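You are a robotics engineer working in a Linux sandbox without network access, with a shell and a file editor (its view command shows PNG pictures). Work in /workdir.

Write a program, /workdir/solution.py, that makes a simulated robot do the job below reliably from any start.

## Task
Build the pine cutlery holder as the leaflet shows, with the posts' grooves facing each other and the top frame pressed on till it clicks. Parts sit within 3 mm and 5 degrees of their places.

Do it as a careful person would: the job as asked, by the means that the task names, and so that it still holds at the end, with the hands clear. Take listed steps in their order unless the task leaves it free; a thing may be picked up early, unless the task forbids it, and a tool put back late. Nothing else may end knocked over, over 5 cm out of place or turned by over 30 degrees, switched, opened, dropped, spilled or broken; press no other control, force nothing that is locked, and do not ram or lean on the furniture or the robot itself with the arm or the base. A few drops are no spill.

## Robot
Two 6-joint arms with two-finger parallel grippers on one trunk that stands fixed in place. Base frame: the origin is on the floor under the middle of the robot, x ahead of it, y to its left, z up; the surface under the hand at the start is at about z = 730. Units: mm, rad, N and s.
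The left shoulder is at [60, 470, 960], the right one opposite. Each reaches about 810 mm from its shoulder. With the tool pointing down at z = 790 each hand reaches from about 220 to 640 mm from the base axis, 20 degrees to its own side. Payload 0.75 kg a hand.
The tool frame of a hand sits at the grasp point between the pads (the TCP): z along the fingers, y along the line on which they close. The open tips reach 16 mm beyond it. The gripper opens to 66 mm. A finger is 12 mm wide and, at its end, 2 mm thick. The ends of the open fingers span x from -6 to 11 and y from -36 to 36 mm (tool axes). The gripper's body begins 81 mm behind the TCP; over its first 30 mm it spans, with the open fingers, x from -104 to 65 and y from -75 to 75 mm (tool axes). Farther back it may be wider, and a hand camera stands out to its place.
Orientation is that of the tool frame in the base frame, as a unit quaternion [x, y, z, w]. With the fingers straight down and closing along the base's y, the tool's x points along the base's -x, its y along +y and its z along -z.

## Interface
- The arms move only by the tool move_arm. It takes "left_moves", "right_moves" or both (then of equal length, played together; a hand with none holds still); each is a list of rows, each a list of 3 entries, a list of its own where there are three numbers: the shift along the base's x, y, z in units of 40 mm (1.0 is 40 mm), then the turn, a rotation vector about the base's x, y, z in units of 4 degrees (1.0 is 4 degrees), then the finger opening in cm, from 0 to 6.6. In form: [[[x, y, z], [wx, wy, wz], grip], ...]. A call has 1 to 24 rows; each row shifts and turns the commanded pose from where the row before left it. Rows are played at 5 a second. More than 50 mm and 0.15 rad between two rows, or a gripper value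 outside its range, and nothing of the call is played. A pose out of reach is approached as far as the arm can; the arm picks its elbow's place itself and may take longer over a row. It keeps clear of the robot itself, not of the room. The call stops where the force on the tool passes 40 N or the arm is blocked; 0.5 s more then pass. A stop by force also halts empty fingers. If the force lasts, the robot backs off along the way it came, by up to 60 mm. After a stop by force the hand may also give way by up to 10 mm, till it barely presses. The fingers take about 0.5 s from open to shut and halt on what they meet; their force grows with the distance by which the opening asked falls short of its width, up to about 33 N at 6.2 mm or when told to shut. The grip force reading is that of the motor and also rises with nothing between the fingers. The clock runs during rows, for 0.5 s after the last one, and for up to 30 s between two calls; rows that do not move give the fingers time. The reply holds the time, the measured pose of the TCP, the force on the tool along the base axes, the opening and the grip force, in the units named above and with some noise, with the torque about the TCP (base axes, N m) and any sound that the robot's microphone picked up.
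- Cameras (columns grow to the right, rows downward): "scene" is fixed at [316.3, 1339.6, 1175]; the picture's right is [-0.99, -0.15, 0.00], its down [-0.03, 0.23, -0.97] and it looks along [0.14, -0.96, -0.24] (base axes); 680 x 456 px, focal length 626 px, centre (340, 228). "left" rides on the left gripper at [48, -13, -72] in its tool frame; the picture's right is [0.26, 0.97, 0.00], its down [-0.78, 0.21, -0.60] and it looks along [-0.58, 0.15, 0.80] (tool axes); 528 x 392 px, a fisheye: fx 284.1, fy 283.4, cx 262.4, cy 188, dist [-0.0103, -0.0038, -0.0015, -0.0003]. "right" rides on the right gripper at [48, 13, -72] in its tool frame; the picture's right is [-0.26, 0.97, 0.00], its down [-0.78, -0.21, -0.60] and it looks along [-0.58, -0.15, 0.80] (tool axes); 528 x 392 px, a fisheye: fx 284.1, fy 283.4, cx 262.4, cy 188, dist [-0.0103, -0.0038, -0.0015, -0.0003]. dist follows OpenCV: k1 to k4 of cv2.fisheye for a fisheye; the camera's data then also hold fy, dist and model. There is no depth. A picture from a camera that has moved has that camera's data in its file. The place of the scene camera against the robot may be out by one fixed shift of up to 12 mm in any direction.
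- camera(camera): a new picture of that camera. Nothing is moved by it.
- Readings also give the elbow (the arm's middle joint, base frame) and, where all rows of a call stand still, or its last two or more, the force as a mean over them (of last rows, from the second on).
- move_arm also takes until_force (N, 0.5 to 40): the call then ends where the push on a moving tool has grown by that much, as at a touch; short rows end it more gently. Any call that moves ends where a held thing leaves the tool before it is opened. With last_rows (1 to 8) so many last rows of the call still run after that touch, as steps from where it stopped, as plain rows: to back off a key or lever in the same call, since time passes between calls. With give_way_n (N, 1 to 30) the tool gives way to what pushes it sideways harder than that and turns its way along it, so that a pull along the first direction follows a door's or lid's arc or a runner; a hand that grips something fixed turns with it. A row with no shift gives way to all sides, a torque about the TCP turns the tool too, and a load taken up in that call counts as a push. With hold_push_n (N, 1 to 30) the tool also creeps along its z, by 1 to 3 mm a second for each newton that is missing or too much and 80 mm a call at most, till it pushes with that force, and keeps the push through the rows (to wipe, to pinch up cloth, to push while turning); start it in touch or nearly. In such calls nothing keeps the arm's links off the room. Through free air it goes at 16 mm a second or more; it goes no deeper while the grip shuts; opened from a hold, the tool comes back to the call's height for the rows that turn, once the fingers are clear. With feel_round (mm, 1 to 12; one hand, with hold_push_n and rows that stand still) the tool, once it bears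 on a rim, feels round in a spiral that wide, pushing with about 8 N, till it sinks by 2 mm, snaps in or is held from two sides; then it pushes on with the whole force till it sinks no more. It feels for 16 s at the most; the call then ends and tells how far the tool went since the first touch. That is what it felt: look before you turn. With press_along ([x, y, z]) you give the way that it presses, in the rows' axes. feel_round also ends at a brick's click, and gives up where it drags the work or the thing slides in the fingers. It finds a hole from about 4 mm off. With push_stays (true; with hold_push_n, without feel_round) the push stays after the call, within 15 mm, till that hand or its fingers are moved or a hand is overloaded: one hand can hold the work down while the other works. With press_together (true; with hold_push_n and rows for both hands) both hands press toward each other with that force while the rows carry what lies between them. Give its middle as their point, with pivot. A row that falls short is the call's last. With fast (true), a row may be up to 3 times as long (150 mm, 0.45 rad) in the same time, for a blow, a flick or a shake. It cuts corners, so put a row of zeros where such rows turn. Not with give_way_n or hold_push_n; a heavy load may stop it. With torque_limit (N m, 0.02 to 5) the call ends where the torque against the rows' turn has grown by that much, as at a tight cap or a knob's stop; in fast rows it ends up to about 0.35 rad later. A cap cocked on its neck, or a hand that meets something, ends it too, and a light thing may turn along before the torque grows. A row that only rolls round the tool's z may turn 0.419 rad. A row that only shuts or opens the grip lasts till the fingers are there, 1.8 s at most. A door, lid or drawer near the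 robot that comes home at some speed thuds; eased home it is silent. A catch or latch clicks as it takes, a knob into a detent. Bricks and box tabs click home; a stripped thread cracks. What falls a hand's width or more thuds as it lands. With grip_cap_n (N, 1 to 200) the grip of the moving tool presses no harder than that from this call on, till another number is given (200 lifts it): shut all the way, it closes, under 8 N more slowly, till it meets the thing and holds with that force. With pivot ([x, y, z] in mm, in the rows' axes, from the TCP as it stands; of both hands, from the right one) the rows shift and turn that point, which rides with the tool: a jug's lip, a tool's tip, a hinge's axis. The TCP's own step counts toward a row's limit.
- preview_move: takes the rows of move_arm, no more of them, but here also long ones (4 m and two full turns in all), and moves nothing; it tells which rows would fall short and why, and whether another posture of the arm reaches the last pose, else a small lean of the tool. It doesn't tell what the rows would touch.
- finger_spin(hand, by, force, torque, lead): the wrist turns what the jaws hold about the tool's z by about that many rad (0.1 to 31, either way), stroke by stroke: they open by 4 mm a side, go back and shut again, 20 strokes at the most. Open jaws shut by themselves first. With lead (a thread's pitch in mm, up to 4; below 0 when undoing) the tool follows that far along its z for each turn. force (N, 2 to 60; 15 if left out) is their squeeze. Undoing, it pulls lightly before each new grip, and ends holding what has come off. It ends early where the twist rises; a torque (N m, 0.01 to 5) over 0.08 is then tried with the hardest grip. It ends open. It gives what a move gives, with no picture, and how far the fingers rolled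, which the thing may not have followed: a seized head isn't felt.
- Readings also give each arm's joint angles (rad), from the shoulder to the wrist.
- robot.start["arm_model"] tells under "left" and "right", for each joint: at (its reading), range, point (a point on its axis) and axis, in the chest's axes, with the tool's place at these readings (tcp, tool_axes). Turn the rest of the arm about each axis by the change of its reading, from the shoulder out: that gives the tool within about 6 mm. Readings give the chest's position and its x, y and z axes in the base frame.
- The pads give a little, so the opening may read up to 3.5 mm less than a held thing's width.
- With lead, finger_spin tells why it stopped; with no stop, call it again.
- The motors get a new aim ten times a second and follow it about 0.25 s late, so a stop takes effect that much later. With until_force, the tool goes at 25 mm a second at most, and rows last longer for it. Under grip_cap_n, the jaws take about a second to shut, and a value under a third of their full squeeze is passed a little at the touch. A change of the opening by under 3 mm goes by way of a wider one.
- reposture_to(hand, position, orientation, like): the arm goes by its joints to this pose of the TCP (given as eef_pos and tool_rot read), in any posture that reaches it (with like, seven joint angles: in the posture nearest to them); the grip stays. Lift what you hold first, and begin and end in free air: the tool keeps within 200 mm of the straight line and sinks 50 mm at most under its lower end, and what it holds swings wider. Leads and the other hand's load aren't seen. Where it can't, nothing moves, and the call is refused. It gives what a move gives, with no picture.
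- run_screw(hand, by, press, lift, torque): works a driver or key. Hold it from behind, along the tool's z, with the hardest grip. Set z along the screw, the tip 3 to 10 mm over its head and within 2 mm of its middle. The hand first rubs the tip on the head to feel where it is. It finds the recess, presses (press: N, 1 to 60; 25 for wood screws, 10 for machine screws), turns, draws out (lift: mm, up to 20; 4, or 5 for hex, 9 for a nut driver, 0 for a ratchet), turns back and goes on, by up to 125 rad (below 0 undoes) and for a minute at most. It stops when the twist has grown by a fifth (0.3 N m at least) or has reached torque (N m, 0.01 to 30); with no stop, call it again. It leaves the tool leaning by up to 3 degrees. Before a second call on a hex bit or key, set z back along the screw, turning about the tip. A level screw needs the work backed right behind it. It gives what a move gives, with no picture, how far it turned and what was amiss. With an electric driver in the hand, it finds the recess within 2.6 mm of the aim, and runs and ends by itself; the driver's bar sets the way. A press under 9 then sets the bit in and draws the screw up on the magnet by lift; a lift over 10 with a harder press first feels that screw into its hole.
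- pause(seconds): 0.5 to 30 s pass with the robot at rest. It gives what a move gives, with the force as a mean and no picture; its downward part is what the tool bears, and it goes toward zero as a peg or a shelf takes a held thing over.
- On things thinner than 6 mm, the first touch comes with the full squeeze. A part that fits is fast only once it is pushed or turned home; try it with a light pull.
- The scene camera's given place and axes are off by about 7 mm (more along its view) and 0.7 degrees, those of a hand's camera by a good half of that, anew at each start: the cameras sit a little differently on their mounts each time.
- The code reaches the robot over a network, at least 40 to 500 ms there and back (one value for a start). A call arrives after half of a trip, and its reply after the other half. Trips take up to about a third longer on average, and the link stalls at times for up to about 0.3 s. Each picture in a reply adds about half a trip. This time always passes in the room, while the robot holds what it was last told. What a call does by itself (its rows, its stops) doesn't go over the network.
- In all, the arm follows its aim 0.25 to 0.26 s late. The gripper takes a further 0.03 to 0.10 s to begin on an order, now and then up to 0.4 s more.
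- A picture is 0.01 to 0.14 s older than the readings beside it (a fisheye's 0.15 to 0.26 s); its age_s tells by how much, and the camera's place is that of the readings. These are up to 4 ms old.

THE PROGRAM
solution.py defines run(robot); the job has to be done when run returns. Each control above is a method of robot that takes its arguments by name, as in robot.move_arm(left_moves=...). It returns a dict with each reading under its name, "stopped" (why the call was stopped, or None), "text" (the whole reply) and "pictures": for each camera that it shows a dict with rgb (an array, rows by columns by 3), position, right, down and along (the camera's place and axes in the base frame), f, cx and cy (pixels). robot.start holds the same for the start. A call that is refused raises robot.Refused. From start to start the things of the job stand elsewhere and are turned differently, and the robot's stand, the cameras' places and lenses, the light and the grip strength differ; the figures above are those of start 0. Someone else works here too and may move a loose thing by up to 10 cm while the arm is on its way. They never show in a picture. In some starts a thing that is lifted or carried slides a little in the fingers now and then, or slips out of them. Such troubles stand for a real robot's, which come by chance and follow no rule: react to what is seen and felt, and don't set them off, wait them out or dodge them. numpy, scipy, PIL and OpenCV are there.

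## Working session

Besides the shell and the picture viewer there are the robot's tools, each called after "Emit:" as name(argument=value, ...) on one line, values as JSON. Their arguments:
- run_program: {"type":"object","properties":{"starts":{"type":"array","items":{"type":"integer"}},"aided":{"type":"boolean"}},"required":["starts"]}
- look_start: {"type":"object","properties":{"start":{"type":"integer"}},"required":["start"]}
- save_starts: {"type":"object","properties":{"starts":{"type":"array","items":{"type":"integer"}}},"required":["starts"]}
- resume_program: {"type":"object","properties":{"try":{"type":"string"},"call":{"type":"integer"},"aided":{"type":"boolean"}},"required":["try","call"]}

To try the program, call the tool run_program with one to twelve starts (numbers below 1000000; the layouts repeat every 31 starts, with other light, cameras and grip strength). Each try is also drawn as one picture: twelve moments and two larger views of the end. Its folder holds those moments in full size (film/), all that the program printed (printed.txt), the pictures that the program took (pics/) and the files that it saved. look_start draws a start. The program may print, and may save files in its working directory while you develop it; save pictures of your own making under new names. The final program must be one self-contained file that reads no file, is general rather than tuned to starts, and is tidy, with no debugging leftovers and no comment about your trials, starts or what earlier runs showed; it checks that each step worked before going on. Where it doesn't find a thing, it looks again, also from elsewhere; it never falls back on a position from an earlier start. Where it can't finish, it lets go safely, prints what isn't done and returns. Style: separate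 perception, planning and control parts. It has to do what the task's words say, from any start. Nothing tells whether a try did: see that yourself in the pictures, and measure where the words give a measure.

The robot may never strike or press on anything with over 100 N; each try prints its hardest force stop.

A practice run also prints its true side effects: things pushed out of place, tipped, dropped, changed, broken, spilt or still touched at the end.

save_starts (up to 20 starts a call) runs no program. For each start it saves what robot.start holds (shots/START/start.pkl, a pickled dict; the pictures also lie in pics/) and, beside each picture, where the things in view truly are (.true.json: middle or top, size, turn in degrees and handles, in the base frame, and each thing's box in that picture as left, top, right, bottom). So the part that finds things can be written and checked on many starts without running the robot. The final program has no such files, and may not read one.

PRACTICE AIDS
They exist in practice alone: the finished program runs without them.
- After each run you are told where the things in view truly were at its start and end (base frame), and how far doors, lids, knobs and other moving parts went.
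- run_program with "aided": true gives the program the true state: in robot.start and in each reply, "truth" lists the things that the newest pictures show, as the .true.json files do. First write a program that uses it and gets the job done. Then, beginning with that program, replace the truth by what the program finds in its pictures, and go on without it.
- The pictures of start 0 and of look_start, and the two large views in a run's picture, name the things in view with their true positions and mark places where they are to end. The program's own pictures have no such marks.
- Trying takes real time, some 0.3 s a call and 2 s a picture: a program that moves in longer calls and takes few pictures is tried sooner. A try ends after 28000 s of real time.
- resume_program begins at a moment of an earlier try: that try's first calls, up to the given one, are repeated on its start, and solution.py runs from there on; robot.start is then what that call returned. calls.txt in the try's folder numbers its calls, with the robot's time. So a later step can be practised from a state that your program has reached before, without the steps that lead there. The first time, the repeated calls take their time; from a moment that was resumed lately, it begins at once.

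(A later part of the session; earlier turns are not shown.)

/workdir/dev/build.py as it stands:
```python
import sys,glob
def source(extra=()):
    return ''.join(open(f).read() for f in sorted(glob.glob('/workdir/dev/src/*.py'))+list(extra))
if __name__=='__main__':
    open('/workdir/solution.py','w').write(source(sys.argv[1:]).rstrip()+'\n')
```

```bash
cd /workdir/dev; cat src/c_perception.py | tail -n +331; cat /tmp/a.txt | tail -5; ps aux | grep t55 | head -3
```

```text
    def rough_step(self, picture, bodies, step, covariance):
        """Where bodies that move as one may be too far off for the edge fit, searches the picture for them.

        The search keeps to what the covariance allows. Returns the step and covariance that result.
        """
        eye = self.pose(self.cameras[picture.side], picture.joints)
        marks = self.marks(picture, bodies, eye)
        if marks is None:
            return step, covariance
        middle = pose(marks[0].mean(0))
        motion = twists_of(invert(middle)) @ self.sighting(picture, bodies[0])[1]
        doubt = motion @ covariance @ motion.T + 1e-10 * np.eye(6)
        mean, scatter = np.zeros(6), 2 * doubt
        for attempt in range(14):
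            trials = self.random.multivariate_normal(mean, scatter, 500 if attempt < 3 else 200, method='cholesky')
            frames = middle @ nudge(trials) @ invert(middle)
            wander = np.linalg.norm(picture.project(carry(frames[:40], marks[0][:40])).std(0), axis=1).mean()
            if wander < (2.0 if attempt == 0 else .8):
                break
            merit = picture.likeness(marks, frames, 6 if wander > 12 else 3 if wander > 4 else 1.5)
            merit -= .004 * (trials @ np.linalg.inv(doubt) * trials).sum(1)
            best = trials[np.argsort(-merit)[:25]]
            mean, scatter = best.mean(0), .8 * np.cov(best.T) + .2 * scatter
        if attempt == 0:
            return step, covariance
        gain = covariance @ motion.T @ np.linalg.inv(doubt)
        return step + gain @ mean, covariance - .98 * gain @ doubt @ gain.T

    def edge_rows(self, picture, body, index, reach):
        """The filter's measurements for some of a body's edge points: Jacobian, offsets, plainness, precision."""
        shape = body.shape
        frame, motion = self.sighting(picture, body)
        first, middles, gains, offsets, plain = picture.find_edges(
            carry(frame, shape.points[index]), shape.directions[index] @ frame[:3, :3].T, shape.run[index], reach)
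        lines = shape.line[index][first]
        variance = (.2 ** 2 + .1 ** 2 * (gains ** 2).sum(1)) * (1 + .4 * np.bincount(lines)[lines])
        return np.c_[gains, np.cross(middles, gains)] @ motion, offsets, plain, 1 / variance

    def finger_rows(self, picture, reach):
        """The same for the edges of the camera's own open fingers, which tell how it sits on the hand."""
        points, directions, _ = finger_outline(picture.opening[picture.side])
        camera = self.cameras[picture.side]
        frame = invert(camera.local)
        _, middles, gains, offsets, plain = picture.find_edges(
            carry(frame, points), directions @ frame[:3, :3].T, np.arange(len(points)) // 2, reach, strong=60)
        jacobian = np.zeros((len(offsets), len(self.covariance)))
        jacobian[:, camera.slot] = -np.c_[gains, np.cross(middles, gains)]
        return jacobian, offsets, plain, np.full(len(offsets), 1 / .7 ** 2)

    def settle(self, measure, reaches, step=None):
        """The filter's update, repeated with a shrinking reach while the model closes in on the edges."""
        saved, prior = self.save(), np.linalg.inv(self.covariance)
        step = np.zeros(len(prior)) if step is None else step
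        for reach in reaches:
            self.restore(saved, step)
            rows = measure(reach)
            if not rows:
                return
            jacobian, offsets, plain, precision = (np.concatenate(column) for column in zip(*rows))
            wanted = offsets + jacobian @ step
            for width in (.6, .35, .25, .25):
                weights = plain * precision / (1 + ((wanted - jacobian @ step) / (width * reach + .2)) ** 2) ** 2
                information = prior + jacobian.T @ (jacobian * weights[:, None])
                step = np.linalg.solve(information, jacobian.T @ (weights * wanted))
        self.restore(saved, step)
        covariance = np.linalg.inv(information)
        self.covariance = (covariance + covariance.T) / 2

    def fit(self, picture, bodies):
        """Brings the estimate in line with what the picture shows of these bodies."""
        saved, step, covariance = self.save(), np.zeros(len(self.covariance)), self.covariance
        for root in sorted({body.root() for body in bodies}, key=lambda root: (np.trace(covariance[root.slot, root.slot]), root.name)):
            step, covariance = self.rough_step(picture, [body for body in bodies if body.root() is root], step, covariance)
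            self.restore(saved, step)
        shown = {body: self.in_sight(picture, body, body.shape.points) for body in bodies}
        self.restore(saved)
        self.settle(lambda reach: [self.edge_rows(picture, body, index, reach) for body, index in shown.items() if len(index) > 3],
                    (5, 3, 2, 2), step)

    def fit_mount(self, picture):
        """Finds how the camera sits on its hand from the dark fingers' outline. Tells whether that was plain to see."""
        saved, camera = self.save(), self.cameras[picture.side]
        points, directions, inside = finger_outline(picture.opening[picture.side])
        outward = np.cross(directions, points - camera.local[:3, 3])
        outward *= (np.sign((outward * (points - inside)).sum(1)) / np.linalg.norm(outward, axis=1))[:, None]
        shifts = np.array(list(itertools.product(np.arange(-18, 18.1, 1.5), repeat=3)))
        light = cv2.GaussianBlur(np.log(picture.smooth.mean(2) + 12), (0, 0), 1.5)
        beyond, within = (light[picture.cells(picture.project(carry(invert(camera.local), points + s * outward) - shifts[:, None]))]
                          for s in (1.2, -1.2))
        step = np.zeros(len(self.covariance))
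        step[camera.slot][:3] = shifts[np.clip(beyond - within, -.3, .3).mean(1).argmax()]
        self.settle(lambda reach: [self.finger_rows(picture, reach)], (7, 5, 3, 2), step)
        _, offsets, plain, _ = self.finger_rows(picture, 3)
        found = ((np.abs(offsets) < 1.5) & (plain > .1)).mean() > .7
        if not found:
            self.restore(saved)
        self.mask(picture)
        return found

    def support(self, picture, body):
        """How many runs of the body's edges are in sight, the share of their length that is found, and of its colour."""
        shape, frame = body.shape, self.sighting(picture, body)[0]
        edges, spots = self.in_sight(picture, body, shape.points), self.in_sight(picture, body, shape.spots)
        cells = picture.cells(picture.project(carry(frame, shape.spots[spots])))
        tint = (picture.cue_maps(0)[cells + (1 + shape.spot_materials[spots],)] > 0).sum() / max(len(spots), 1)
        if len(edges) <= 3:
            return 0, 0.0, tint
        _, offsets, plain, _ = self.edge_rows(picture, body, edges, 2)
        ends = [picture.project(carry(frame, shape.points[edges] + k * shape.directions[edges])) for k in (0, 1)]
        lengths = np.bincount(np.unique(shape.run[edges], return_inverse=True)[1], np.linalg.norm(ends[1] - ends[0], axis=1))
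        return len(offsets), np.average(np.clip((1.3 - np.abs(offsets)) / .8, 0, 1) * (plain > .1), weights=np.minimum(lengths, 20)), tint

    def merit(self, picture, bodies):
        """The share of the bodies' edges in sight that the picture shows, less if the colours disagree."""
        runs, edges, tint = np.array([self.support(picture, body) for body in bodies]).T
        return (runs @ edges - np.maximum(0, .5 * runs.sum() - runs @ tint)) / max(runs.sum(), 16)

    def shows(self, picture, body):
        """Whether the picture bears out the body; None if too little of it should be in sight."""
        runs, edges, tint = self.support(picture, body)
        return None if runs < 12 else bool(edges > .45 and edges + min(tint, .7) > 1.05)

    def track(self, picture, head, amounts, focus=None, origin=None):
        """Fits a thing and what stands on it, allowing it to have moved by ever greater amounts till it fits well.

        Last of all it starts again from the origin, if one is given. The focus counts as much as all else.
        Tells whether the picture bears the thing out, and changes nothing if not; None if little is in sight.
        """
        before, family, outcomes = self.save(), self.family(head), []
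        runs = self.runs_in_sight(picture, family)
        judged = [family] + ([[focus]] if focus and self.runs_in_sight(picture, [focus]) >= 16 else [])
        tries = [(head.local, amount) for amount in amounts] + [(origin, amounts[-1])] * (origin is not None)
        for start, amount in tries if runs >= 16 else tries[:1]:
            self.restore(before)
            head.local = start
            self.let_move(head, amount)
            if head.parent is None and outcomes:
                self.let_drift(picture.side, (amount / 4) ** 2)
            self.fit(picture, family)
            merit = np.mean([self.merit(picture, bodies) for bodies in judged])
            handicap = (.03 + 1 / max(runs, 1)) * len(outcomes) + .05 * bool(outcomes and head.parent in SIDES)
            outcomes.append((merit - handicap, merit, amount, self.save()))
            if merit > (.7 if head.parent is None or len(outcomes) > 1 else .9):
                break
        _, merit, amount, outcome = max(outcomes, key=lambda outcome: outcome[0])
        if runs >= 16 and merit < .39:
            self.restore(before)
            return False
        self.restore(outcome)
        if head.parent in SIDES and amount >= 4:
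            head.home = self.slid(head.home, head.local)
        return True if runs >= 16 else None

    def candidates(self, picture, body, centre, radius, yaws, count=4):
        """The likeliest upright poses of a body, with what stands on it, within a square about a centre."""
        self.put(body, None, pose(), np.ones(6))
        marks = self.marks(picture, self.family(body), pose(), 120, only_in_sight=False)
        grid, to_camera = body.shape.size / 11, invert(self.pose(self.cameras[picture.side], picture.joints))
        steps = np.arange(-radius, radius + 1, grid)
        frames = np.array([[upright(0, 0, centre[2], yaw)] for yaw in yaws]).repeat(len(steps) ** 2, axis=1)
        frames[..., :2, 3] = np.array(list(itertools.product(steps, steps))) + centre[:2]
        merits = np.concatenate([picture.likeness(marks, to_camera @ batch, round(grid / 3)) for batch in frames])
        frames, best = np.concatenate(frames), []
        for _ in range(count):
            best.append(frames[merits.argmax()])
            alike = np.abs(frames[:, :2, 0] @ best[-1][:2, 0]) > np.cos(25 * DEG)
            merits[alike & (np.linalg.norm(frames[:, :2, 3] - best[-1][:2, 3], axis=1) < 3 * grid)] = -np.inf
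        return best

    def locate(self, picture, body, centre, radius, yaws):
        """Searches for a body that stands about level near the centre. Tells whether the picture bears it out."""
        saved, outcomes = self.save(), []
        tilt = 2.5 if body.shape is FRAME else .1
        for candidate in self.candidates(picture, body, centre, radius, yaws):
            self.restore(saved)
            self.put(body, None, candidate, spread(body.shape.size / 18, .2 + tilt, tilt, 5))
            self.fit(picture, self.family(body))
            runs, edges, tint = np.array([self.support(picture, member) for member in self.family(body)]).T
            merit = runs @ (edges + tint) / max(runs.sum(), 70)
            if merit > 1.3:
                outcomes.append((merit + self.support(picture, body)[1], self.save()))
        self.restore(max(outcomes, key=lambda outcome: outcome[0], default=(0, saved))[1])
        return bool(outcomes)


PLAY = {POST: spread(.5, .3, .3, 1.5), WIDE_PANEL: spread(.6, .3, .3, .4), NARROW_PANEL: spread(.6, .3, .3, .6), FRAME: spread(1, 2, 1, .6)}
LEAN = 1.3 * DEG


class Kit:
    """The kit's things in a scene, and which places are filled so far."""

    def __init__(self, scene):
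        self.scene, self.filled, self.slots = scene, {}, {}
        self.base, self.frame = scene.add('base', BASE), scene.add('top frame', FRAME)
        self.boards = [scene.add('post board', POST_BOARD), scene.add('panel board', PANEL_BOARD)]
        self.parts, self.racks = [self.frame], {}
        for board, rack in zip(self.boards, (POST_RACK, PANEL_RACK)):
            for shape, x, y, yaw in rack:
                self.parts.append(scene.add(f'part {len(self.parts)}', shape))
                self.racks[self.parts[-1]] = board, upright(x, y, BOARD_THICKNESS, yaw)
                self.shelve(self.parts[-1])

    def shelve(self, part):
        """Takes a part to stand in its rack; the frame to lie below where it was last."""
        if part is self.frame:
            last = self.scene.pose(part)
            self.scene.put(part, None, upright(*last[:2, 3], TABLE_Z + BOARD_THICKNESS, yaw_of(last)), spread(3, 2, 2.5, 2))
        else:
            self.scene.put(part, *self.racks[part], spread(.7, .2, .4, .7), tied=True)

    def origin(self, part):
        """The board that a spare part is on, and its pose there."""
        board = self.boards[1]
        return self.racks.get(part) or (board, invert(self.scene.pose(board)) @ self.scene.pose(part))

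    def spare(self, shape):
        return [part for part in self.parts if part.shape is shape and part not in self.filled.values()]

    def missing(self):
        return [part for part in self.parts if not part.known]

    def steps_left(self):
        steps = [[place for place in step if place not in self.filled] for step in LEAFLET]
        return [step for step in steps if step]

    def settle(self, place, slot, part, miss=np.zeros(6)):
        """Takes a part to be in its slot, anywhere within the play of its fit, or off it by up to a miss."""
        self.filled[place], self.slots[part] = part, slot
        self.scene.put(part, self.base, slot @ nudge(miss / 2), PLAY[part.shape] + np.abs(miss) / 2, tied=True)

    def let_lean(self, place, slot):
        """Allows for the posts at a panel's ends leaning along it: they give way to the lightest touch."""
        edges = carry(raised(slot, 20), place.mates)
        for part in self.filled.values():
            if part.shape is POST and POST.distance(carry(invert(self.slots[part]), edges)).min() < 4:
                axis = np.r_[0, 0, 0, self.slots[part][:3, :3].T @ slot[:3, 1]]
                part.play = np.maximum(part.play, np.diag(np.square(LEAN * axis)))

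    def splay(self, picture):
        """The angle by which a picture shows the two long walls, with their posts, leaning apart."""
        scene, total = self.scene, 0.0
        leans, eye = np.arange(-4, 8.1, .25) * DEG, scene.pose(scene.cameras[picture.side], picture.joints)
        for place in LEAFLET[1]:
            foot = scene.pose(self.base) @ place.slots[0]
            wall = [part for part in self.filled.values() if self.slots[part][1, 3] == place.slots[0][1, 3]]
            if marks := scene.marks(picture, wall, foot, 400):
                total += leans[picture.likeness(marks, invert(eye) @ foot @ nudge(np.outer(leans, (0, 0, 0, *X))), 1.5).argmax()]
        return total

    def unsettle(self, part):
        self.filled = {place: other for place, other in self.filled.items() if other is not part}

    def seat(self, holder, place, slot):
        """The slot in the room, shifted and turned to suit the parts that hold it as they really stand.

        A panel is not shifted along itself, for what stands at its ends may have been pushed there by it.
        """
        neighbours = [(self.scene.pose(part), self.slots[part], part.shape) for part in self.filled.values()]
        base = self.scene.pose(holder)
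        if place.shape is POST or holder is not self.base:
            return base @ slot
        mouths, moved = carry(raised(slot, place.mouth - 1), place.mates), []
        for mouth in mouths:
            real, ideal, _ = min(neighbours, key=lambda other: other[2].distance(carry(invert(other[1]), mouth[None]))[0])
            moved.append(carry(invert(base @ slot) @ real @ invert(ideal), mouth)[:2] @ (1, 1j))
        moved = np.array(moved)
        yaw = np.angle(moved @ (place.mates[:, :2] @ (1, -1j)))
        return base @ slot @ upright(moved.mean().real * (place.shape is FRAME), moved.mean().imag, 0, yaw)


agent    13781  0.0  0.0   7696  3244 ?        S    13:24   0:00 timeout 500 python t55.py 1 wide panel,end panel,divider
agent    13783  0.0  0.0   7696  3268 ?        S    13:24   0:00 timeout 500 python t55.py .25 wide panel,end panel,divider
```

```bash
cd /workdir/dev; cat src/d_planning.py
```

```text
# ======================================================================================
# Planning
# ======================================================================================

JOINT_LOW, JOINT_HIGH = np.array([-2.9, -1.7, .57, -2.9, .45, -2.9]), np.array([2.9, 1.19, 2.9, 2.9, 2.1, 2.9])
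EASY_REACH, HOPELESS = 585.0, 12.0
DAB_LIFT = 26.0                                     # how far the command goes up between two tries at a fit
TRAVEL_Z = TABLE_Z + POST_FOOT + DOWEL_TOP + 25     # whatever travels stays above this height
FINGER_ROOM = 11.0                                  # between an open finger and the part that it takes
STAND_X, STAND_Z = 162.0, 865.0                     # the front and the top of the robot's own stand


def reaches(side, tools):
    joints = joints_for(side, tools)
    return ((joints > JOINT_LOW) & (joints < JOINT_HIGH)).all(-1)


def strain(wrist):
    """The cost of having the wrist that far from the shoulder."""
    distance = np.linalg.norm(wrist, axis=-1)
    return (np.maximum(0, distance - 560) / 40) ** 2 + np.maximum(0, distance - 586) / 3


def capped(cost):
    """A cost that grows ever more slowly, up to that of what cannot be done."""
    return HOPELESS - HOPELESS / (1 + cost / HOPELESS)


def lifted(side, tool, height):
    """The tool raised, and drawn in towards the shoulder where the arm would not reach otherwise."""
    wrist = wrist_of(side, raised(tool, height))
    limit, out = max(EASY_REACH, np.linalg.norm(wrist_of(side, tool))), np.linalg.norm(wrist[:2])
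    excess = max(0, out - np.sqrt(limit ** 2 - wrist[2] ** 2))
    return pose((*(-wrist[:2] * excess / out), height)) @ tool


def view_of(side, target, swing, distance, hang):
    """A pose from which the hand's camera sees a point in the part of its picture that the fingers leave free."""
    ahead = carry(camera_mount(side), distance * np.array([0, -.24, .97]))
    heading = bearing(side, target) + swing - SIGN[side] * 15 * DEG
    tools = [hand_pose(target, heading, lean * DEG) @ pose(-ahead) for lean in range(0, 36, 5)]
    tools = [lifted(side, tool, max(0, TRAVEL_Z + hang - tool[2, 3])) for tool in tools]
    return min(tools, key=lambda tool: strain(wrist_of(side, tool)))


def opening_for(width):
    return min(66.0, width + 2 * FINGER_ROOM)


def gaps_to(tools, opening, cloud):
    """How near the gripper comes to each point of a cloud in any of the poses."""
    local = (cloud - tools[:, None, :3, 3]) @ tools[:, :3, :3]
    near = (np.abs(local - (-25, 0, -105)) < (115, 90, 135)).all(2)
    gaps = np.full(near.shape, np.inf)
    gaps[near] = np.min([(local[near] @ faces[:, :3].T + faces[:, 3]).max(1) for faces in gripper_faces(opening)], axis=0)
    return gaps.min(0)


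class Grasps:
    """The ways to hold a shape: the tool's poses in its frame, the widths between the pads, and costs.

    Each is given by the point at which the tool's axis meets the shape's top, the headings, how deep
    the fingertips go, and the width. All come with every lean that keeps the fingers off the part's ribs.
    A grasp costs more if the hand's camera has neither of the part's lower corners in view. Grasps of one
    kind have the same heading and about the same lean.
    """

    def __init__(self, ways, most_lean, lift_out, corner=0.0, blindness=1.0, ribs=np.zeros((0, 3))):
        options = [(hand_pose(point, heading * DEG, lean * DEG) @ pose((-2, 0, depth - 16)), width,
                    (lean / 25) ** 2 * (1 if lean > 0 else 1.5) + extra, heading + round(lean / 15))
                   for point, headings, depth, width, extra in ways for heading in headings
                   for lean in range(-30, most_lean + 1, 5)]
        options = [option for option in options if (gaps_to(option[0][None], option[1], ribs) > 5.5).all()]
        self.tools, self.widths, self.costs, self.kinds = (np.array(column) for column in zip(*options))
        self.lift_out = lift_out
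        if corner:
            rays = np.array([carry(invert(tool), np.outer((-1, 1), corner * X)) for tool in self.tools]) - camera_mount('left')[:3, 3]
            angles = np.sort(np.arctan2(-rays[..., 0], rays[..., 2]), axis=1) / DEG
            self.costs += np.minimum(blindness * np.maximum(0, np.abs(angles - 12) - 6) / 6 + (0, .4), 1.5 * blindness).min(1)


GRASPS = {POST: Grasps([((0, 0, 86), (0, 90, 180, 270), 16, 18, 0)], 45, 20, 3),
          WIDE_PANEL: Grasps([((x, 0, PANEL_HEIGHT), (0, 180), 26, 6, abs(x) / 200) for x in (-39, -34, -27, 27, 34, 39)],
                             30, 25, 57.5, 4, WIDE_PANEL.points[WIDE_PANEL.points[:, 1] > 4]),
          NARROW_PANEL: Grasps([((x, 0, PANEL_HEIGHT), (0, 180), 26, 6, abs(x) / 200) for x in (-11, 0, 11)], 30, 25, 32.5),
          FRAME: Grasps([((0, 0, 28), (90, 270), 21, 12, 0)], 30, 12)}


# A panel that is hard to reach can be tipped in its rack: the turns of the grasp in its frame, and their costs.
TIPPINGS = [(pose(), 0.0)] + [(pose(rotation=about(0, sign * 3 * DEG)) @ pose(70 * Z) @ pose(rotation=about(0, sign * more * DEG)) @ pose(-70 * Z), cost)
                              for more, cost in ((0, 1.5), (3, 4.0)) for sign in (-1, 1)]


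class Transfer:
    """One way to take a part to a place: by which arm, with which grasp, into which slot of which holder.

    The tool comes to the part in the pose `pickup`, which is the grasp unless the part is tipped.
    """

    def __init__(self, side, part, holder, place, slot, index, cost, tipping=pose()):
        self.side, self.part, self.holder, self.place, self.slot, self.cost = side, part, holder, place, slot, cost
        self.grasp, self.width = GRASPS[part.shape].tools[index], GRASPS[part.shape].widths[index]
        self.pickup, self.kind = tipping @ self.grasp, (part, side, GRASPS[part.shape].kinds[index])
        self.blockers = self.origin = None

    def turn_back(self):
        """Makes this a transfer to where the part was taken from."""
        self.place, (self.holder, self.slot) = PACKING[self.part.shape], self.origin


class Push:
    """A push with the shut fingertips against a side of the base, and how the base should go under it."""

    GYRATION, TIP_RADIUS, TIP_HEIGHT, RUN_UP = 70.0, 8.0, 11.0, 12.0

    def __init__(self, normal, depth, offset, length):
        self.normal, self.kind = normal, (*normal, offset)
        self.point = -depth * normal + offset * np.cross(Z, normal)
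        lever = np.cross(self.point, normal)[2] / self.GYRATION
        travel = length / (1 + lever ** 2) / 4
        half = upright(0, 0, 0, travel * lever / self.GYRATION / 2)
        self.motion = np.array([np.linalg.matrix_power(half @ pose(travel * normal) @ half, k) for k in range(5)])

    def track(self, base):
        """Where the fingers' axis passes the height of the base's top, from the run-up to the end."""
        centre = self.point - self.TIP_RADIUS * self.normal + BASE_THICKNESS * Z
        return np.r_[[carry(base, centre - self.RUN_UP * self.normal)], carry(base @ self.motion, centre[None])[:, 0]]

    def tools(self, base, heading, lean):
        tips = 16 - (BASE_THICKNESS - self.TIP_HEIGHT - 5 * np.sin(abs(lean))) / np.cos(lean)
        return np.array([hand_pose(point, heading, lean) @ pose((-3, 0, -tips)) for point in self.track(base)])


PUSHES = [Push(sign * normal, depth, offset, length)
          for normal, depth, offsets in ((X, 80, (-42, -20, 0, 20, 42)), (Y, 55, (-66, -42, -20, 0, 20, 42, 66)))
          for sign in (-1, 1) for offset in offsets for length in (15, 30, 55, 90)]
BASE_RIM = np.array([(x, y, 0) for x in np.linspace(-80, 80, 9) for y in np.linspace(-55, 55, 7) if abs(x) == 80 or abs(y) == 55])
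BOARD_CORNERS = np.array([(145 * i, 135 * j, 0) for i, j in CORNERS])


class Planner:
    """Chooses transfers and pushes for the kit as it stands.

    The strip of table that the boards and the base cover at first is the room to work in: in front of
    it the table may end, and behind it other things stand.
    """

    def __init__(self, kit):
        self.kit, self.scene = kit, kit.scene
        covered = np.concatenate([carry(self.scene.pose(board), BOARD_CORNERS) for board in kit.boards]
                                 + [carry(self.scene.pose(kit.base), BASE_RIM)])
        self.front, self.back = max(covered[:, 0].min(), STAND_X + 43), covered[:, 0].max()
        self.surcharges, self.failures = [], collections.Counter()

    def penalty(self, kind):
        """The cost of a kind of transfer or push having failed before; once may have been chance."""
        return 2 * max(self.failures[kind] - 1, 0)

    # ---- keeping clear

    def obstacles(self, places=()):
        """A cloud of points on all that stands on the table or is to fill the places, and each point's owner."""
        things = [(body, carry(self.scene.pose(body), body.shape.skin)) for body in self.scene.bodies() if body.parent not in SIDES]
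        things += [(place, carry(self.scene.pose(self.kit.base) @ place.slots[0], place.shape.skin)) for place in places]
        return np.concatenate([cloud for _, cloud in things]), np.repeat([owner for owner, _ in things], [len(cloud) for _, cloud in things])

    def in_room(self, tools, opening, swing=0.0):
        """Whether the gripper is clear of the table, of what stands behind the work, and of the robot's stand."""
        x, _, z = carry(tools, gripper_points(opening)).reshape(-1, 3).T
        height = z - TABLE_Z
        return (height.min() > 2 and (x - self.back < np.where(height < 90, 45, 75 + .5 * height)).all()
                and (x[z < STAND_Z] > STAND_X + 12 + swing).all())

    def blockers(self, side, tools, opening, obstacles, margin=5.0, swing=18.0):
        """What is in the gripper's way in these poses and as it rises from the first and the last; None is the room."""
        tools = np.array(list(tools) + [lifted(side, tools[end], height) for end in {0, len(tools) - 1} for height in (20, 45, 75)])
        cloud, owners = obstacles
        return set(owners[gaps_to(tools, opening, cloud) < margin]) | (set() if self.in_room(tools, opening, swing) else {None})

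    # ---- transfers

    def pick_costs(self, side, part):
        """The cost of taking the part with each of its grasps, and how it is best tipped for that."""
        grasps = GRASPS[part.shape]
        racked = part.shape is not POST and part.parent in self.kit.boards
        tippings, extras = (np.array(column) for column in zip(*TIPPINGS[:None if racked else 1]))
        tools = self.scene.pose(part) @ tippings[:, None] @ grasps.tools
        clear = raised(tools, grasps.lift_out)
        costs = np.where(reaches(side, tools) & reaches(side, clear), extras[:, None] + strain(wrist_of(side, clear)), np.inf)
        penalties = [self.penalty((part, side, kind)) for kind in grasps.kinds]
        return grasps.costs + penalties + costs.min(0), tippings[costs.argmin(0)]

    def transfers(self, part, place):
        """All that the arms can reach, cheapest first."""
        options, base = [], self.kit.base
        for side, slot in itertools.product(SIDES, place.slots):
            tools = self.scene.pose(base) @ slot @ GRASPS[part.shape].tools
            high, (picks, tippings) = raised(tools, place.hover), self.pick_costs(side, part)
            twist = np.abs(joints_for(side, high)[:, 5]) + np.abs(joints_for(side, self.scene.pose(part) @ GRASPS[part.shape].tools)[:, 5])
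            costs = picks + strain(wrist_of(side, high)) + .02 * twist ** 2
            options += [Transfer(side, part, base, place, slot, index, costs[index], tippings[index])
                        for index in np.flatnonzero(reaches(side, tools) & reaches(side, raised(high, DAB_LIFT - 10)) & np.isfinite(costs))]
        return sorted(options, key=lambda transfer: transfer.cost)

    def is_free(self, transfer, obstacles, absent):
        if transfer.blockers is None:
            side, opening = transfer.side, opening_for(transfer.width)
            transfer.blockers = (self.blockers(side, [self.scene.pose(transfer.part) @ transfer.pickup], opening, obstacles, swing=0)
                                 | self.blockers(side, [self.scene.pose(transfer.holder) @ transfer.slot @ transfer.grasp], opening, obstacles))
        return transfer.blockers <= absent

    def plan_transfer(self):
        """The first of the cheapest sequence of transfers for the leaflet's present step, or None."""
        places = self.kit.steps_left()[0]
        parts, obstacles = self.kit.spare(places[0].shape), self.obstacles(places)
        options = {pair: self.transfers(*pair) for pair in itertools.product(parts, places)}

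        @functools.cache
        def finish(taken, empty):
            outcomes = [(HOPELESS * len(empty) * (1 + .1 * len(empty)), None)]
            for part, place in [(part, place) for part, place in options if part not in taken and place in empty]:
                absent = taken | empty | {part}
                transfer = next((option for option in options[part, place] if self.is_free(option, obstacles, absent)), None)
                if transfer:
                    far = np.linalg.norm(carry(self.scene.pose(self.kit.base), transfer.slot[:3, 3]) - SHOULDER[transfer.side])
                    cost = capped(transfer.cost) * (1 + .1 * len(empty)) - 3e-4 * far * len(empty)
                    outcomes.append((cost + finish(taken | {part}, empty - {place})[0], transfer))
            return min(outcomes, key=lambda outcome: outcome[0])

        return finish(frozenset(), frozenset(places))[1]

    # ---- bringing the base within reach

    def awkwardness(self, bases, rest):
        """For each pose of the base, about what the next transfer would cost, and a share of those after it."""
        total = np.zeros(len(bases))
        for number, places in enumerate(self.kit.steps_left()):
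            parts = self.kit.spare(places[0].shape)
            costs = np.full((len(parts), len(places), len(bases)), np.inf)
            for side in SIDES if parts else ():
                picks = np.array([self.pick_costs(side, part)[0] for part in parts])
                useful = picks.min(0) < min(picks.min(1).max() + 3, HOPELESS)
                for k, slot in [(k, slot) for k, place in enumerate(places) for slot in place.slots if useful.any()]:
                    tools = raised(slot, places[k].hover) @ GRASPS[places[k].shape].tools[useful]
                    wrists = carry(bases, tools[:, :3, 3] - HAND * tools[:, :3, 2]) - SHOULDER[side]
                    backward = ((tools[:, :3, 0] @ bases[:, :2, :3].transpose(0, 2, 1)) * wrists[..., :2]).sum(2) > 350
                    costs[:, k] = np.minimum(costs[:, k], (picks[:, None, useful] + strain(wrists) + 9 * backward).min(2))
            orders = np.array(list(itertools.permutations(range(len(parts)), len(places))))
            if len(orders):
                chosen = capped(costs)[orders, np.arange(len(places))]
                total += (.12 * chosen.sum(1) if number else rest * chosen.sum(1) + (1 - rest) * chosen.min(1)).min(0)
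        for count, shunned, surcharge in self.surcharges:
            if count == len(self.kit.filled):
                total += surcharge * (np.linalg.norm(carry(bases, BASE_RIM) - carry(shunned, BASE_RIM), axis=2).max(1) < 25)
        return total

    def shun(self, base, surcharge=HOPELESS):
        """Notes that the next part is so much harder to fit than it seems, with the base in about this pose."""
        self.surcharges.append((len(self.kit.filled), base, surcharge))

    def try_out(self, base):
        """The next transfer as it would be with the base in this pose, and whether it is about as easy as it seemed."""
        stands, self.kit.base.local = self.kit.base.local, base
        transfer = self.plan_transfer()
        self.kit.base.local = stands
        surcharge = (capped(transfer.cost) if transfer else HOPELESS) - self.awkwardness(base[None], .5)[0]
        if surcharge > .3:
            self.shun(base, surcharge)
        return transfer, surcharge <= .3

    def crowding(self, bases):
        """The cost of the base coming near a board or the ends of the room."""
        rims = carry(bases, BASE_RIM)
        gaps = [(np.abs(carry(invert(self.scene.pose(board)), rims)[..., :2]) - BOARD_CORNERS[2, :2]).max(2).min(1) - 7
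                for board in self.kit.boards] + [rims[..., 0].min(1) - self.front, self.back - rims[..., 0].max(1)]
        return .01 * (np.minimum(gaps, 0) ** 2).sum(0)

    def slides(self, effort, count=200):
        """The ways along which the base could slide to better poses, and what each would gain."""
        base = self.scene.pose(self.kit.base)
        steps = np.array(list(itertools.product(range(-180, 181, 12), range(-96, 97, 8), range(-168, 169, 12))), float)

        def moved(steps):
            bases = np.tile(base, steps.shape[:-1] + (1, 1))
            bases[..., :3, :3] = about_z(steps[..., 2] * DEG) @ base[:3, :3]
            bases[..., :2, 3] += steps[..., :2]
            return bases

        steps = steps[self.crowding(moved(steps)) < 1]
        gains = (self.awkwardness(base[None], .5) - self.awkwardness(moved(steps), .5) - self.crowding(moved(steps))
                 - effort - np.abs(steps) @ (.001, .001, .004))
        best = np.argsort(-gains)[:(gains > 0).sum()]
        best = best[np.unique((len(best) * np.linspace(0, 1, count, endpoint=False) ** 3).astype(int))] if len(best) else best
        shares = np.linspace(0, 1, 9)[:, None]
        bulges = np.array(list(itertools.product((0, 18, 36), (0, -18, 18, -36, 36), [0])))[:, None] * np.sin(np.pi * shares) ** .5
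        ways = moved(steps[best, None, None] * shares + bulges)
        squeezes = self.crowding(ways.reshape(-1, 4, 4)).reshape(ways.shape[:3]).max(2) - self.crowding(base[None])
        squeezes = 2 * np.maximum(squeezes, 0) + .003 * np.abs(bulges).sum(2).max(1)
        return ways[np.arange(len(best)), squeezes.argmin(1)], gains[best] - squeezes.min(1)

    def best_slide(self, effort):
        """A fitted part to slide the base by, as a transfer to its own place, and the base's way; or None."""
        ways, gains = self.slides(effort)
        ways, gains, options = ways[gains > 0], gains[gains > 0], []
        cloud, owners = obstacles = self.obstacles()
        aside = np.isin(owners, self.scene.family(self.kit.base), invert=True)
        for side, (place, part) in itertools.product(SIDES, self.kit.filled.items() if len(ways) else ()):
            picks = self.pick_costs(side, part)[0] + .5 * (part.shape is POST)
            for index in np.flatnonzero(picks < 6):
                handle = Transfer(side, part, self.kit.base, place, self.kit.slots[part], index, picks[index])
                tools = ways @ handle.slot @ handle.grasp
                steady = np.abs(np.diff(joints_for(side, tools), axis=1)).max((1, 2)) < 1
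                merits = (gains - .15 * (handle.cost + strain(wrist_of(side, tools)).max(1))) * steady * reaches(side, raised(tools, 20)).all(1)
                options += [(merits[k], handle, ways[k]) for k in np.argsort(-merits)[:3] if merits[k] > 0]
        for _, handle, way in sorted(options, key=lambda option: -option[0]):
            if self.is_free(handle, obstacles, {handle.part}) and not self.blockers(
                    handle.side, way @ handle.slot @ handle.grasp, opening_for(handle.width), (cloud[aside], owners[aside]), 10):
                return handle, way
        return None

    def plan_slide(self, effort, tries=8):
        """The best slide that keeps its promise when the next transfer is planned in full, or the last of so many."""
        for _ in range(tries):
            slide = self.best_slide(effort)
            if not slide or self.try_out(slide[1][-1])[1]:
                break
        return slide

    def push_by(self, push, obstacles):
        """The arm and the tool's poses for a push, or None if no arm can make it."""
        base, options = self.scene.pose(self.kit.base), []
        for side, swing, lean in itertools.product(SIDES, range(-150, 151, 30), range(-30, 41, 10)):
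            tools = push.tools(base, bearing(side, base[:3, 3]) + swing * DEG, lean * DEG)
            if reaches(side, tools).all():
                options.append(((lean / 25) ** 2 + (swing / 120) ** 2 + strain(wrist_of(side, tools)).max(), side, tools))
        others = tuple(column[obstacles[1] != self.kit.base] for column in obstacles)
        return next(((side, tools) for _, side, tools in sorted(options, key=lambda option: option[0])
                     if not self.blockers(side, tools, 0.0, others, margin=10)), None)

    def plan_push(self, depth=4, beam=50, effort=.4):
        """The first push of the best short series, with its arm and poses; None if the base is best left alone."""
        motions = np.array([push.motion[1:] for push in PUSHES])
        points = np.array([push.point for push in PUSHES])
        bases, spent, firsts = self.scene.pose(self.kit.base)[None], np.zeros(1), None
        stay, merits = (self.awkwardness(bases, .1) + self.crowding(bases))[0], np.full(len(PUSHES), np.inf)
        for _ in range(depth):
            paths = (bases[:, None, None] @ motions).reshape(-1, 4, 4, 4)
            far = np.min([np.linalg.norm((carry(bases, points) - SHOULDER[side])[..., :2], axis=2) for side in SIDES], axis=0)
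            spent = (spent[:, None] + effort + (np.maximum(0, far - 640) / 30) ** 2).ravel() \
                + self.crowding(paths.reshape(-1, 4, 4)).reshape(-1, 4).max(1)
            bases, firsts = paths[:, -1], np.arange(len(PUSHES)) if firsts is None else np.repeat(firsts, len(PUSHES))
            order = np.argsort(spent)
            cells = np.round(np.c_[bases[:, :2, 3] / 8, bases[:, :2, 0] * 10][order])
            keep = order[np.unique(cells, axis=0, return_index=True)[1]]
            keep = keep[spent[keep] < stay]
            if not len(keep):
                break
            totals = spent[keep] + self.awkwardness(bases[keep], .1)
            np.minimum.at(merits, firsts[keep], totals)
            keep = keep[np.argsort(totals)[:beam]]
            bases, spent, firsts = bases[keep], spent[keep], firsts[keep]
        obstacles, merits = self.obstacles(), merits + [self.penalty(push.kind) for push in PUSHES]
        for index in np.argsort(merits)[:(merits < stay - effort).sum()]:
            way = self.push_by(PUSHES[index], obstacles)
            if way:
                return PUSHES[index], *way
        return None


class Aim:
    """Where to try a fit next, given that the pictures may be a little off and which tries were blocked.

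    A miss is the part's shift and turn from its seat. Guesses at the pictures' error are in x, y and yaw.
    """

    LEVEL = [0, 1, 5]

    def __init__(self, place):
        self.place, self.play = place, np.min([gate.play for gate in place.gates], axis=0)
        scale = np.repeat((1, 2.2, 4), (350, 400, 250))[:, None] * (*(.25 + .2 * self.play), .25 / max(np.abs(place.mates).max(), 30))
        self.guesses = np.random.default_rng(1).normal(size=scale.shape) * scale
        self.weights, self.point, self.tolerance = np.ones(len(scale)), np.zeros(3), .7

    def at(self, height):
        return np.array([*self.point[:2], height, 0, 0, self.point[2]])

    def shares(self, errors, play):
        """How far each mate is off as a share of the play."""
        mates = self.place.mates[:, 1::-1] * (-1, 1)
        return np.abs((errors[..., None, :2] + errors[..., None, 2:] * mates) / play).max(-1)

    @staticmethod
    def chance(shares, blur):
        return 1 / (1 + np.exp(np.clip((shares - 1) / blur, -30, 30)))

    def allows(self, gate, miss):
        """Whether the part is lined up well enough to try the gate. Each no makes the next yes easier."""
        good = max(self.shares(miss[self.LEVEL] - self.point, gate.play).max(), np.abs(miss[3:5]).max() / (2 * DEG)) < self.tolerance
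        self.tolerance += .08 * (not good)
        return good

    def blocked_at(self, gate, before, after):
        """Learns from a blocked try: a mate that came to rest at the gate has likely caught, one well below it has not."""
        errors, heights = before[self.LEVEL] - self.guesses, carry(nudge(after), self.place.mates)[:, 2] - gate.height
        caught, through = np.exp(-np.abs(heights) / .8) + 1e-6, np.clip(-heights - 2, 0, 1) * (heights.max() > -1.5)
        caught /= caught.sum()
        passes = self.chance(self.shares(errors, gate.play), .3)
        self.weights *= (1 - .85 * passes @ caught) * (1 - .8 * through * (1 - passes)).prod(1)
        if gate.play[1] == ANY:
            self.weights *= 1 + .6 * np.sign(errors[:, 0]) * (np.sign(self.place.mates[:, 0]) @ caught)
        tries = np.r_[np.zeros((1, 3)), self.guesses[::3]]
        chances = self.chance(self.shares(tries[:, None] - self.guesses, self.play).max(-1), .35)
        self.point, self.tolerance = tries[(chances @ self.weights).argmax()], .8
```

```bash
cd /workdir/dev; cat src/e_control.py; cat hook.py | head -20; wc hooks.py
```

```text
# ======================================================================================
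# Control
# ======================================================================================

STIFFNESS = np.array([60, 240, 220, 45, 70, 12]) * 1e3      # N mm for each rad that a joint is pushed aside
FRICTION = np.array([4, 11, 7, 2, 1.5, 3.5]) * 1e-3         # rad by which a joint trails its aim
LEVERS = np.array([500, 500, 400, 280, 280, 230])           # about how many mm the hand moves for each rad
SLACK = 13.0                                                # mm of command that friction swallows between down and up
NO_FORCE = np.zeros(3)


class Trouble(Exception):
    """A step went wrong in a way that may be put right by trying anew."""


def sag(side, joints):
    """How far the arm's weight turns each joint from its aim."""
    tool, axes, _ = arm_chain(side, joints)
    hand = axes @ np.cross(tool[:3, 2], -Z)
    fore, upper = np.sin(joints[1] + joints[2]), np.sin(joints[1] + .197)
    return 1e-3 * np.array([0, 17 * upper + 10 * fore, 8 * fore + 4 * hand[2], 6 * hand[3], 8 * hand[4], 0])


def command_for(side, joints, way=0.0, force=NO_FORCE):
    """The command that holds the soft joints at these readings, as they move that way and the fingertips push."""
    tool, axes, points = arm_chain(side, joints)
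    give = np.cross(axes, carry(tool, 16 * Z) - points) @ force / STIFFNESS
    return tool_at(side, joints + FRICTION * way - sag(side, joints) + give)


def correction(miss, count, guided):
    """How much of a dab's miss (a shift and a turn) to make up for, after so many dabs before it.

    Small misses are partly chance and count less; tilts too small for the arm are left out. Within a
    gate, a large miss is more likely due to a touch than to the arm.
    """
    if guided:
        most = np.array([1.5, 1, 2, DEG, DEG, .5 * DEG])
        miss = np.clip(miss, -most, most)
    gains = np.clip(np.maximum(1 / (1.25 + count), np.abs(miss) / (2.8, 2.8, 4, 2 * DEG, 2 * DEG, 1.5 * DEG)), .4, .9)
    return gains * miss * (np.abs(miss) > (0, 0, 0, .7 * DEG, .7 * DEG, 0))


class Hands:
    """Moves the arms by poses as they truly are, and takes their pictures.

    The robot takes steps of its command and never tells the command itself, so that is kept here and
    set right by where the arms come to rest.
    """

    def __init__(self, robot, scene):
        self.robot, self.scene, self.reply = robot, scene, robot.start
        self.command = {side: command_for(side, scene.joints[side]) for side in SIDES}
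        self.grip, self.white = dict.fromkeys(SIDES, 66.0), dict.fromkeys(SIDES)
        self.clicks = 0

    def call(self, name, **arguments):
        try:
            self.reply = getattr(self.robot, name)(**arguments)
        except self.robot.Refused as refusal:
            raise Trouble(f'{name} was refused ({refusal})') from refusal
        self.scene.joints = {side: read_joints(self.reply, side) for side in SIDES}
        self.clicks += 'snap' in self.reply['text'] or 'click' in self.reply['text']

    def picture(self, side):
        picture = Picture(self.robot.camera(camera=side)['pictures'][side], self.reply, side, self.white[side])
        self.white[side] = picture.white
        self.scene.take_in(picture)
        return picture

    def width(self, side):
        return self.reply[side + '_grip_width']

    def upthrust(self, side):
        return self.reply[side + '_contact_force'][2]

    def readings_for(self, side, tool):
        return joints_for(side, tool) - self.scene.offsets[side]

    # ---- rows

    def rows_to(self, side, target):
        """The rows of move_arm that take the command to a pose, rounded as the robot rounds them."""
        command = self.command[side]
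        shift, spin = target[:3, 3] - command[:3, 3], turn_vector(target[:3, :3] @ command[:3, :3].T)
        count = int(1 + max(np.linalg.norm(shift) / 48, np.linalg.norm(spin) / .145))
        shift, spin = np.round(shift / count, 1), np.round(spin / count, 4)
        self.command[side] = pose(command[:3, 3] + count * shift, turn(count * spin) @ command[:3, :3])
        return [[(shift / 40).tolist(), (spin / (4 * DEG)).tolist(), self.grip[side] / 10]] * count

    def play(self, side, *legs):
        """Plays lists of commands, in as few calls as will not break a list in two."""
        batches = [[]]
        for leg in legs:
            rows = [row for target in leg for row in self.rows_to(side, target)]
            if batches[-1] and len(batches[-1]) + len(rows) > 24:
                batches.append([])
            batches[-1] += rows
        try:
            for rows in [batch[start:start + 24] for batch in batches for start in range(0, len(batch), 24)]:
                self.call('move_arm', **{side + '_moves': rows})
                if self.reply['stopped'] or 'out of reach' in self.reply['text']:
                    raise Trouble(f"the {side} arm's move ended early: {self.reply['stopped'] or 'out of reach'}")
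        except Trouble:
            self.command[side] = tool_at(side, self.scene.joints[side])
            raise

    def set_grip(self, side, opening):
        """Opens or shuts the fingers; once more from where the arm stands if it is too strained for that."""
        self.grip[side] = opening
        try:
            self.play(side, [self.command[side]])
        except Trouble:
            self.play(side, [self.command[side]])

    # ---- moves through the air

    def reposture(self, side, tool):
        """A move by the robot's own planner, after which the command is known for certain."""
        joints = self.readings_for(side, tool)
        command = command_for(side, joints)
        self.call('reposture_to', hand=side, position=command[:3, 3].tolist(), like=np.insert(joints, 2, 0).tolist(),
                  orientation=Rotation.from_matrix(command[:3, :3]).as_quat().tolist())
        self.command[side] = command

    def paced(self, side, tools, speed):
        """Readings along a way through the poses that starts and ends softly, by about so many mm a row."""
        joints = np.array([self.readings_for(side, tool) for tool in tools])
        marks = np.r_[0, np.cumsum(np.abs(np.diff(joints, axis=0) * LEVERS).max(1) + 1e-6)]
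        stations = (1 - np.cos(np.linspace(0, np.pi, int(2.9 + marks[-1] / speed))[1:])) / 2 * marks[-1]
        return np.array([np.interp(stations, marks, column) for column in joints.T]).T

    def follow(self, side, *legs, force=NO_FORCE, learn=.7):
        """Takes the joints along lists of readings, leading each in the way that it has to go."""
        commands, last, way = [], self.scene.joints[side], np.zeros(6)
        for leg in legs:
            commands.append([])
            for joints in leg:
                moving = np.abs(joints - last) * LEVERS > .6
                way, last = np.where(moving, np.sign(joints - last), way), np.where(moving, joints, last)
                commands[-1].append(command_for(side, joints, way, force))
        commands[-1] += 2 * commands[-1][-1:] + [command_for(side, joints, .3 * way, force)]
        self.play(side, *commands)
        missed = learn * np.abs(way) * (self.scene.joints[side] - joints)
        self.command[side] = self.command[side] @ invert(tool_at(side, joints)) @ tool_at(side, joints + missed)

    def glide(self, side, tool, speed=15.0, **options):
        start = self.scene.pose(side)
        self.follow(side, self.paced(side, [blend(start, tool, share) for share in np.linspace(0, 1, 6)], speed), **options)

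    def hang(self, side):
        """How far below the TCP the fingers or what they hold may reach."""
        return max([25.0] + [self.scene.pose(side)[2, 3] - carry(self.scene.pose(body), body.shape.skin)[:, 2].min()
                             for body in self.scene.bodies() if body.parent == side])

    def rise(self, side):
        tool = self.scene.pose(side)
        self.follow(side, self.paced(side, self.way_up(side, tool), 8))

    def way_up(self, side, tool):
        """Poses from this one up to where the hand and its load pass over all that stands on the table."""
        return [lifted(side, tool, height) for height in np.linspace(0, max(0, TRAVEL_Z + self.hang(side) - tool[2, 3]), 6)]

    def travel(self, side, tool):
        up, down = self.way_up(side, self.scene.pose(side)), self.way_up(side, tool)
        legs = [leg for leg in (up, [up[-1], down[-1]], down[::-1]) if leg[0] is up[-1] or leg[0][2, 3] != leg[-1][2, 3]]
        self.follow(side, *[self.paced(side, leg, 28) for leg in legs])

    # ---- moves in touch

    @staticmethod
    def approach(side, target, lift=DAB_LIFT):
        """The commands by which a dab comes to its target from so far above: swinging in, then straight down."""
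        run_up = about_z(bearing(side, target[:3, 3])) @ (-12, -9, 0)
        falls = np.linspace(0, lift, int(1 + lift / 2.1))
        return [pose(target[:3, 3] + (lift - fall) * Z + swing * run_up, about_z(1.2 * DEG * swing) @ target[:3, :3])
                for fall, swing in zip(falls, np.maximum(0, 1 - falls / SLACK) ** 1.5)]

    def dab_command(self, side, tool):
        """The command with which a dab should end at this pose."""
        joints, lead = self.readings_for(side, tool), np.zeros(6)
        for step in np.diff(joints_for(side, np.array(2 * self.approach(side, tool_at(side, joints)))), axis=0):
            lead = np.clip(lead + step, -FRICTION, FRICTION)
        return command_for(side, joints, lead / FRICTION)

    def dab(self, side, tool, lift):
        """Goes up, swings out and in again, and comes slowly down to a pose.

        Friction then acts alike each time, so that the miss of one dab corrects the next.
        """
        way = self.approach(side, self.dab_command(side, tool), lift)
        up = raised(self.command[side], way[0][2, 3] - self.command[side][2, 3])
        self.play(side, [up, up] + way)

    def creep(self, side, tool):
        """Goes on down from a dab, slowly."""
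        start, target = self.command[side], self.dab_command(side, tool)
        shares = np.linspace(0, 1, int(2 + np.linalg.norm(offset(start, target)[:3]) / 1.7))[1:]
        self.play(side, [blend(start, target, share) for share in shares])

    def wiggle(self, side, point):
        """Turns the command to and fro about the plumb line through a point."""
        self.play(side, [pose(point) @ upright(0, 0, 0, angle * DEG) @ pose(-point) @ self.command[side] for angle in (2, 4, 0, -4, -2, 0)])

    def shift_height(self, side, change, speed=4.0, aside=0.0):
        """Moves the command straight up or down, or a little aslant."""
        shares = np.linspace(0, 1, int(2 + abs(change) / speed))[1:]
        self.play(side, [pose(share * (change * Z + aside)) @ self.command[side] for share in shares])


exec(open('/workdir/dev/tools.py').read())
exec(open('/workdir/dev/hooks.py').read())
  97  457 7807 hooks.py
```

```bash
cd /workdir/dev; sleep 200; ps aux | grep t55 | grep -v grep | wc -l; wc -l /tmp/a.txt /tmp/b.txt; cat t55.py
```

```text
0
  1 /tmp/a.txt
  1 /tmp/b.txt
  2 total
from rep import *
cv2.setNumThreads(1)
F0=Scene.slip; f=float(sys.argv[1]); Scene.slip=staticmethod(lambda b,d:F0(b,np.array(d)*(1,1,1,f,1,1)))
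res=[]
for run in sorted(glob.glob('/workdir/runs/046*')):
    run=run.split('/')[-1]
    for n,end in fits(run,sys.argv[2].split(','))[:5]:
        seq=[]
        try:
            for k,w,j,t,r in refit(run,n,end):
                if j.held:
                    m=j.miss(t); Ry=(j.seat_of(t)[:3,:3].T@j.scene.pose(t.side)[:3,1])
                    seq.append((w,m[:2]@Ry[:2],held(t)[3]/DEG,j.height(t),r is True))
                if w=='push_home': break
        except StopIteration: continue
        if seq and seq[-1][0]=='push_home':
            d=[s for s in seq if s[0]=='dab']; res.append((d[-1][1],seq[-2][1],seq[-1][1],d[-1][2],all(s[4] for s in seq)))
res=np.array(res); print(f,len(res),'mean',res.mean(0).round(2),'sd',res.std(0).round(2),'max',np.abs(res).max(0).round(2))
```

```bash
cd /workdir/dev; cat /tmp/a.txt /tmp/b.txt; ps aux | grep python | grep -v grep | wc -l; ls -d src_048; python build.py hook.py; tail -5 ../solution.py; ls /workdir/runs | tail -5
```

```text
1.0 55 mean [-0.12 -0.05  0.13  0.07  1.  ] sd [0.58 0.73 0.54 0.24 0.  ] max [1.76 3.15 1.58 1.23 1.  ]
0.25 55 mean [-0.07  0.01  0.19  0.04  1.  ] sd [0.61 0.75 0.55 0.07 0.  ] max [1.81 3.35 1.8  0.24 1.  ]
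1
src_048

def run(robot):
    Job(robot).build()
exec(open('/workdir/dev/tools.py').read())
exec(open('/workdir/dev/hooks.py').read())
046_start327
046_start329
046_start331
046_start334
047_start317
```

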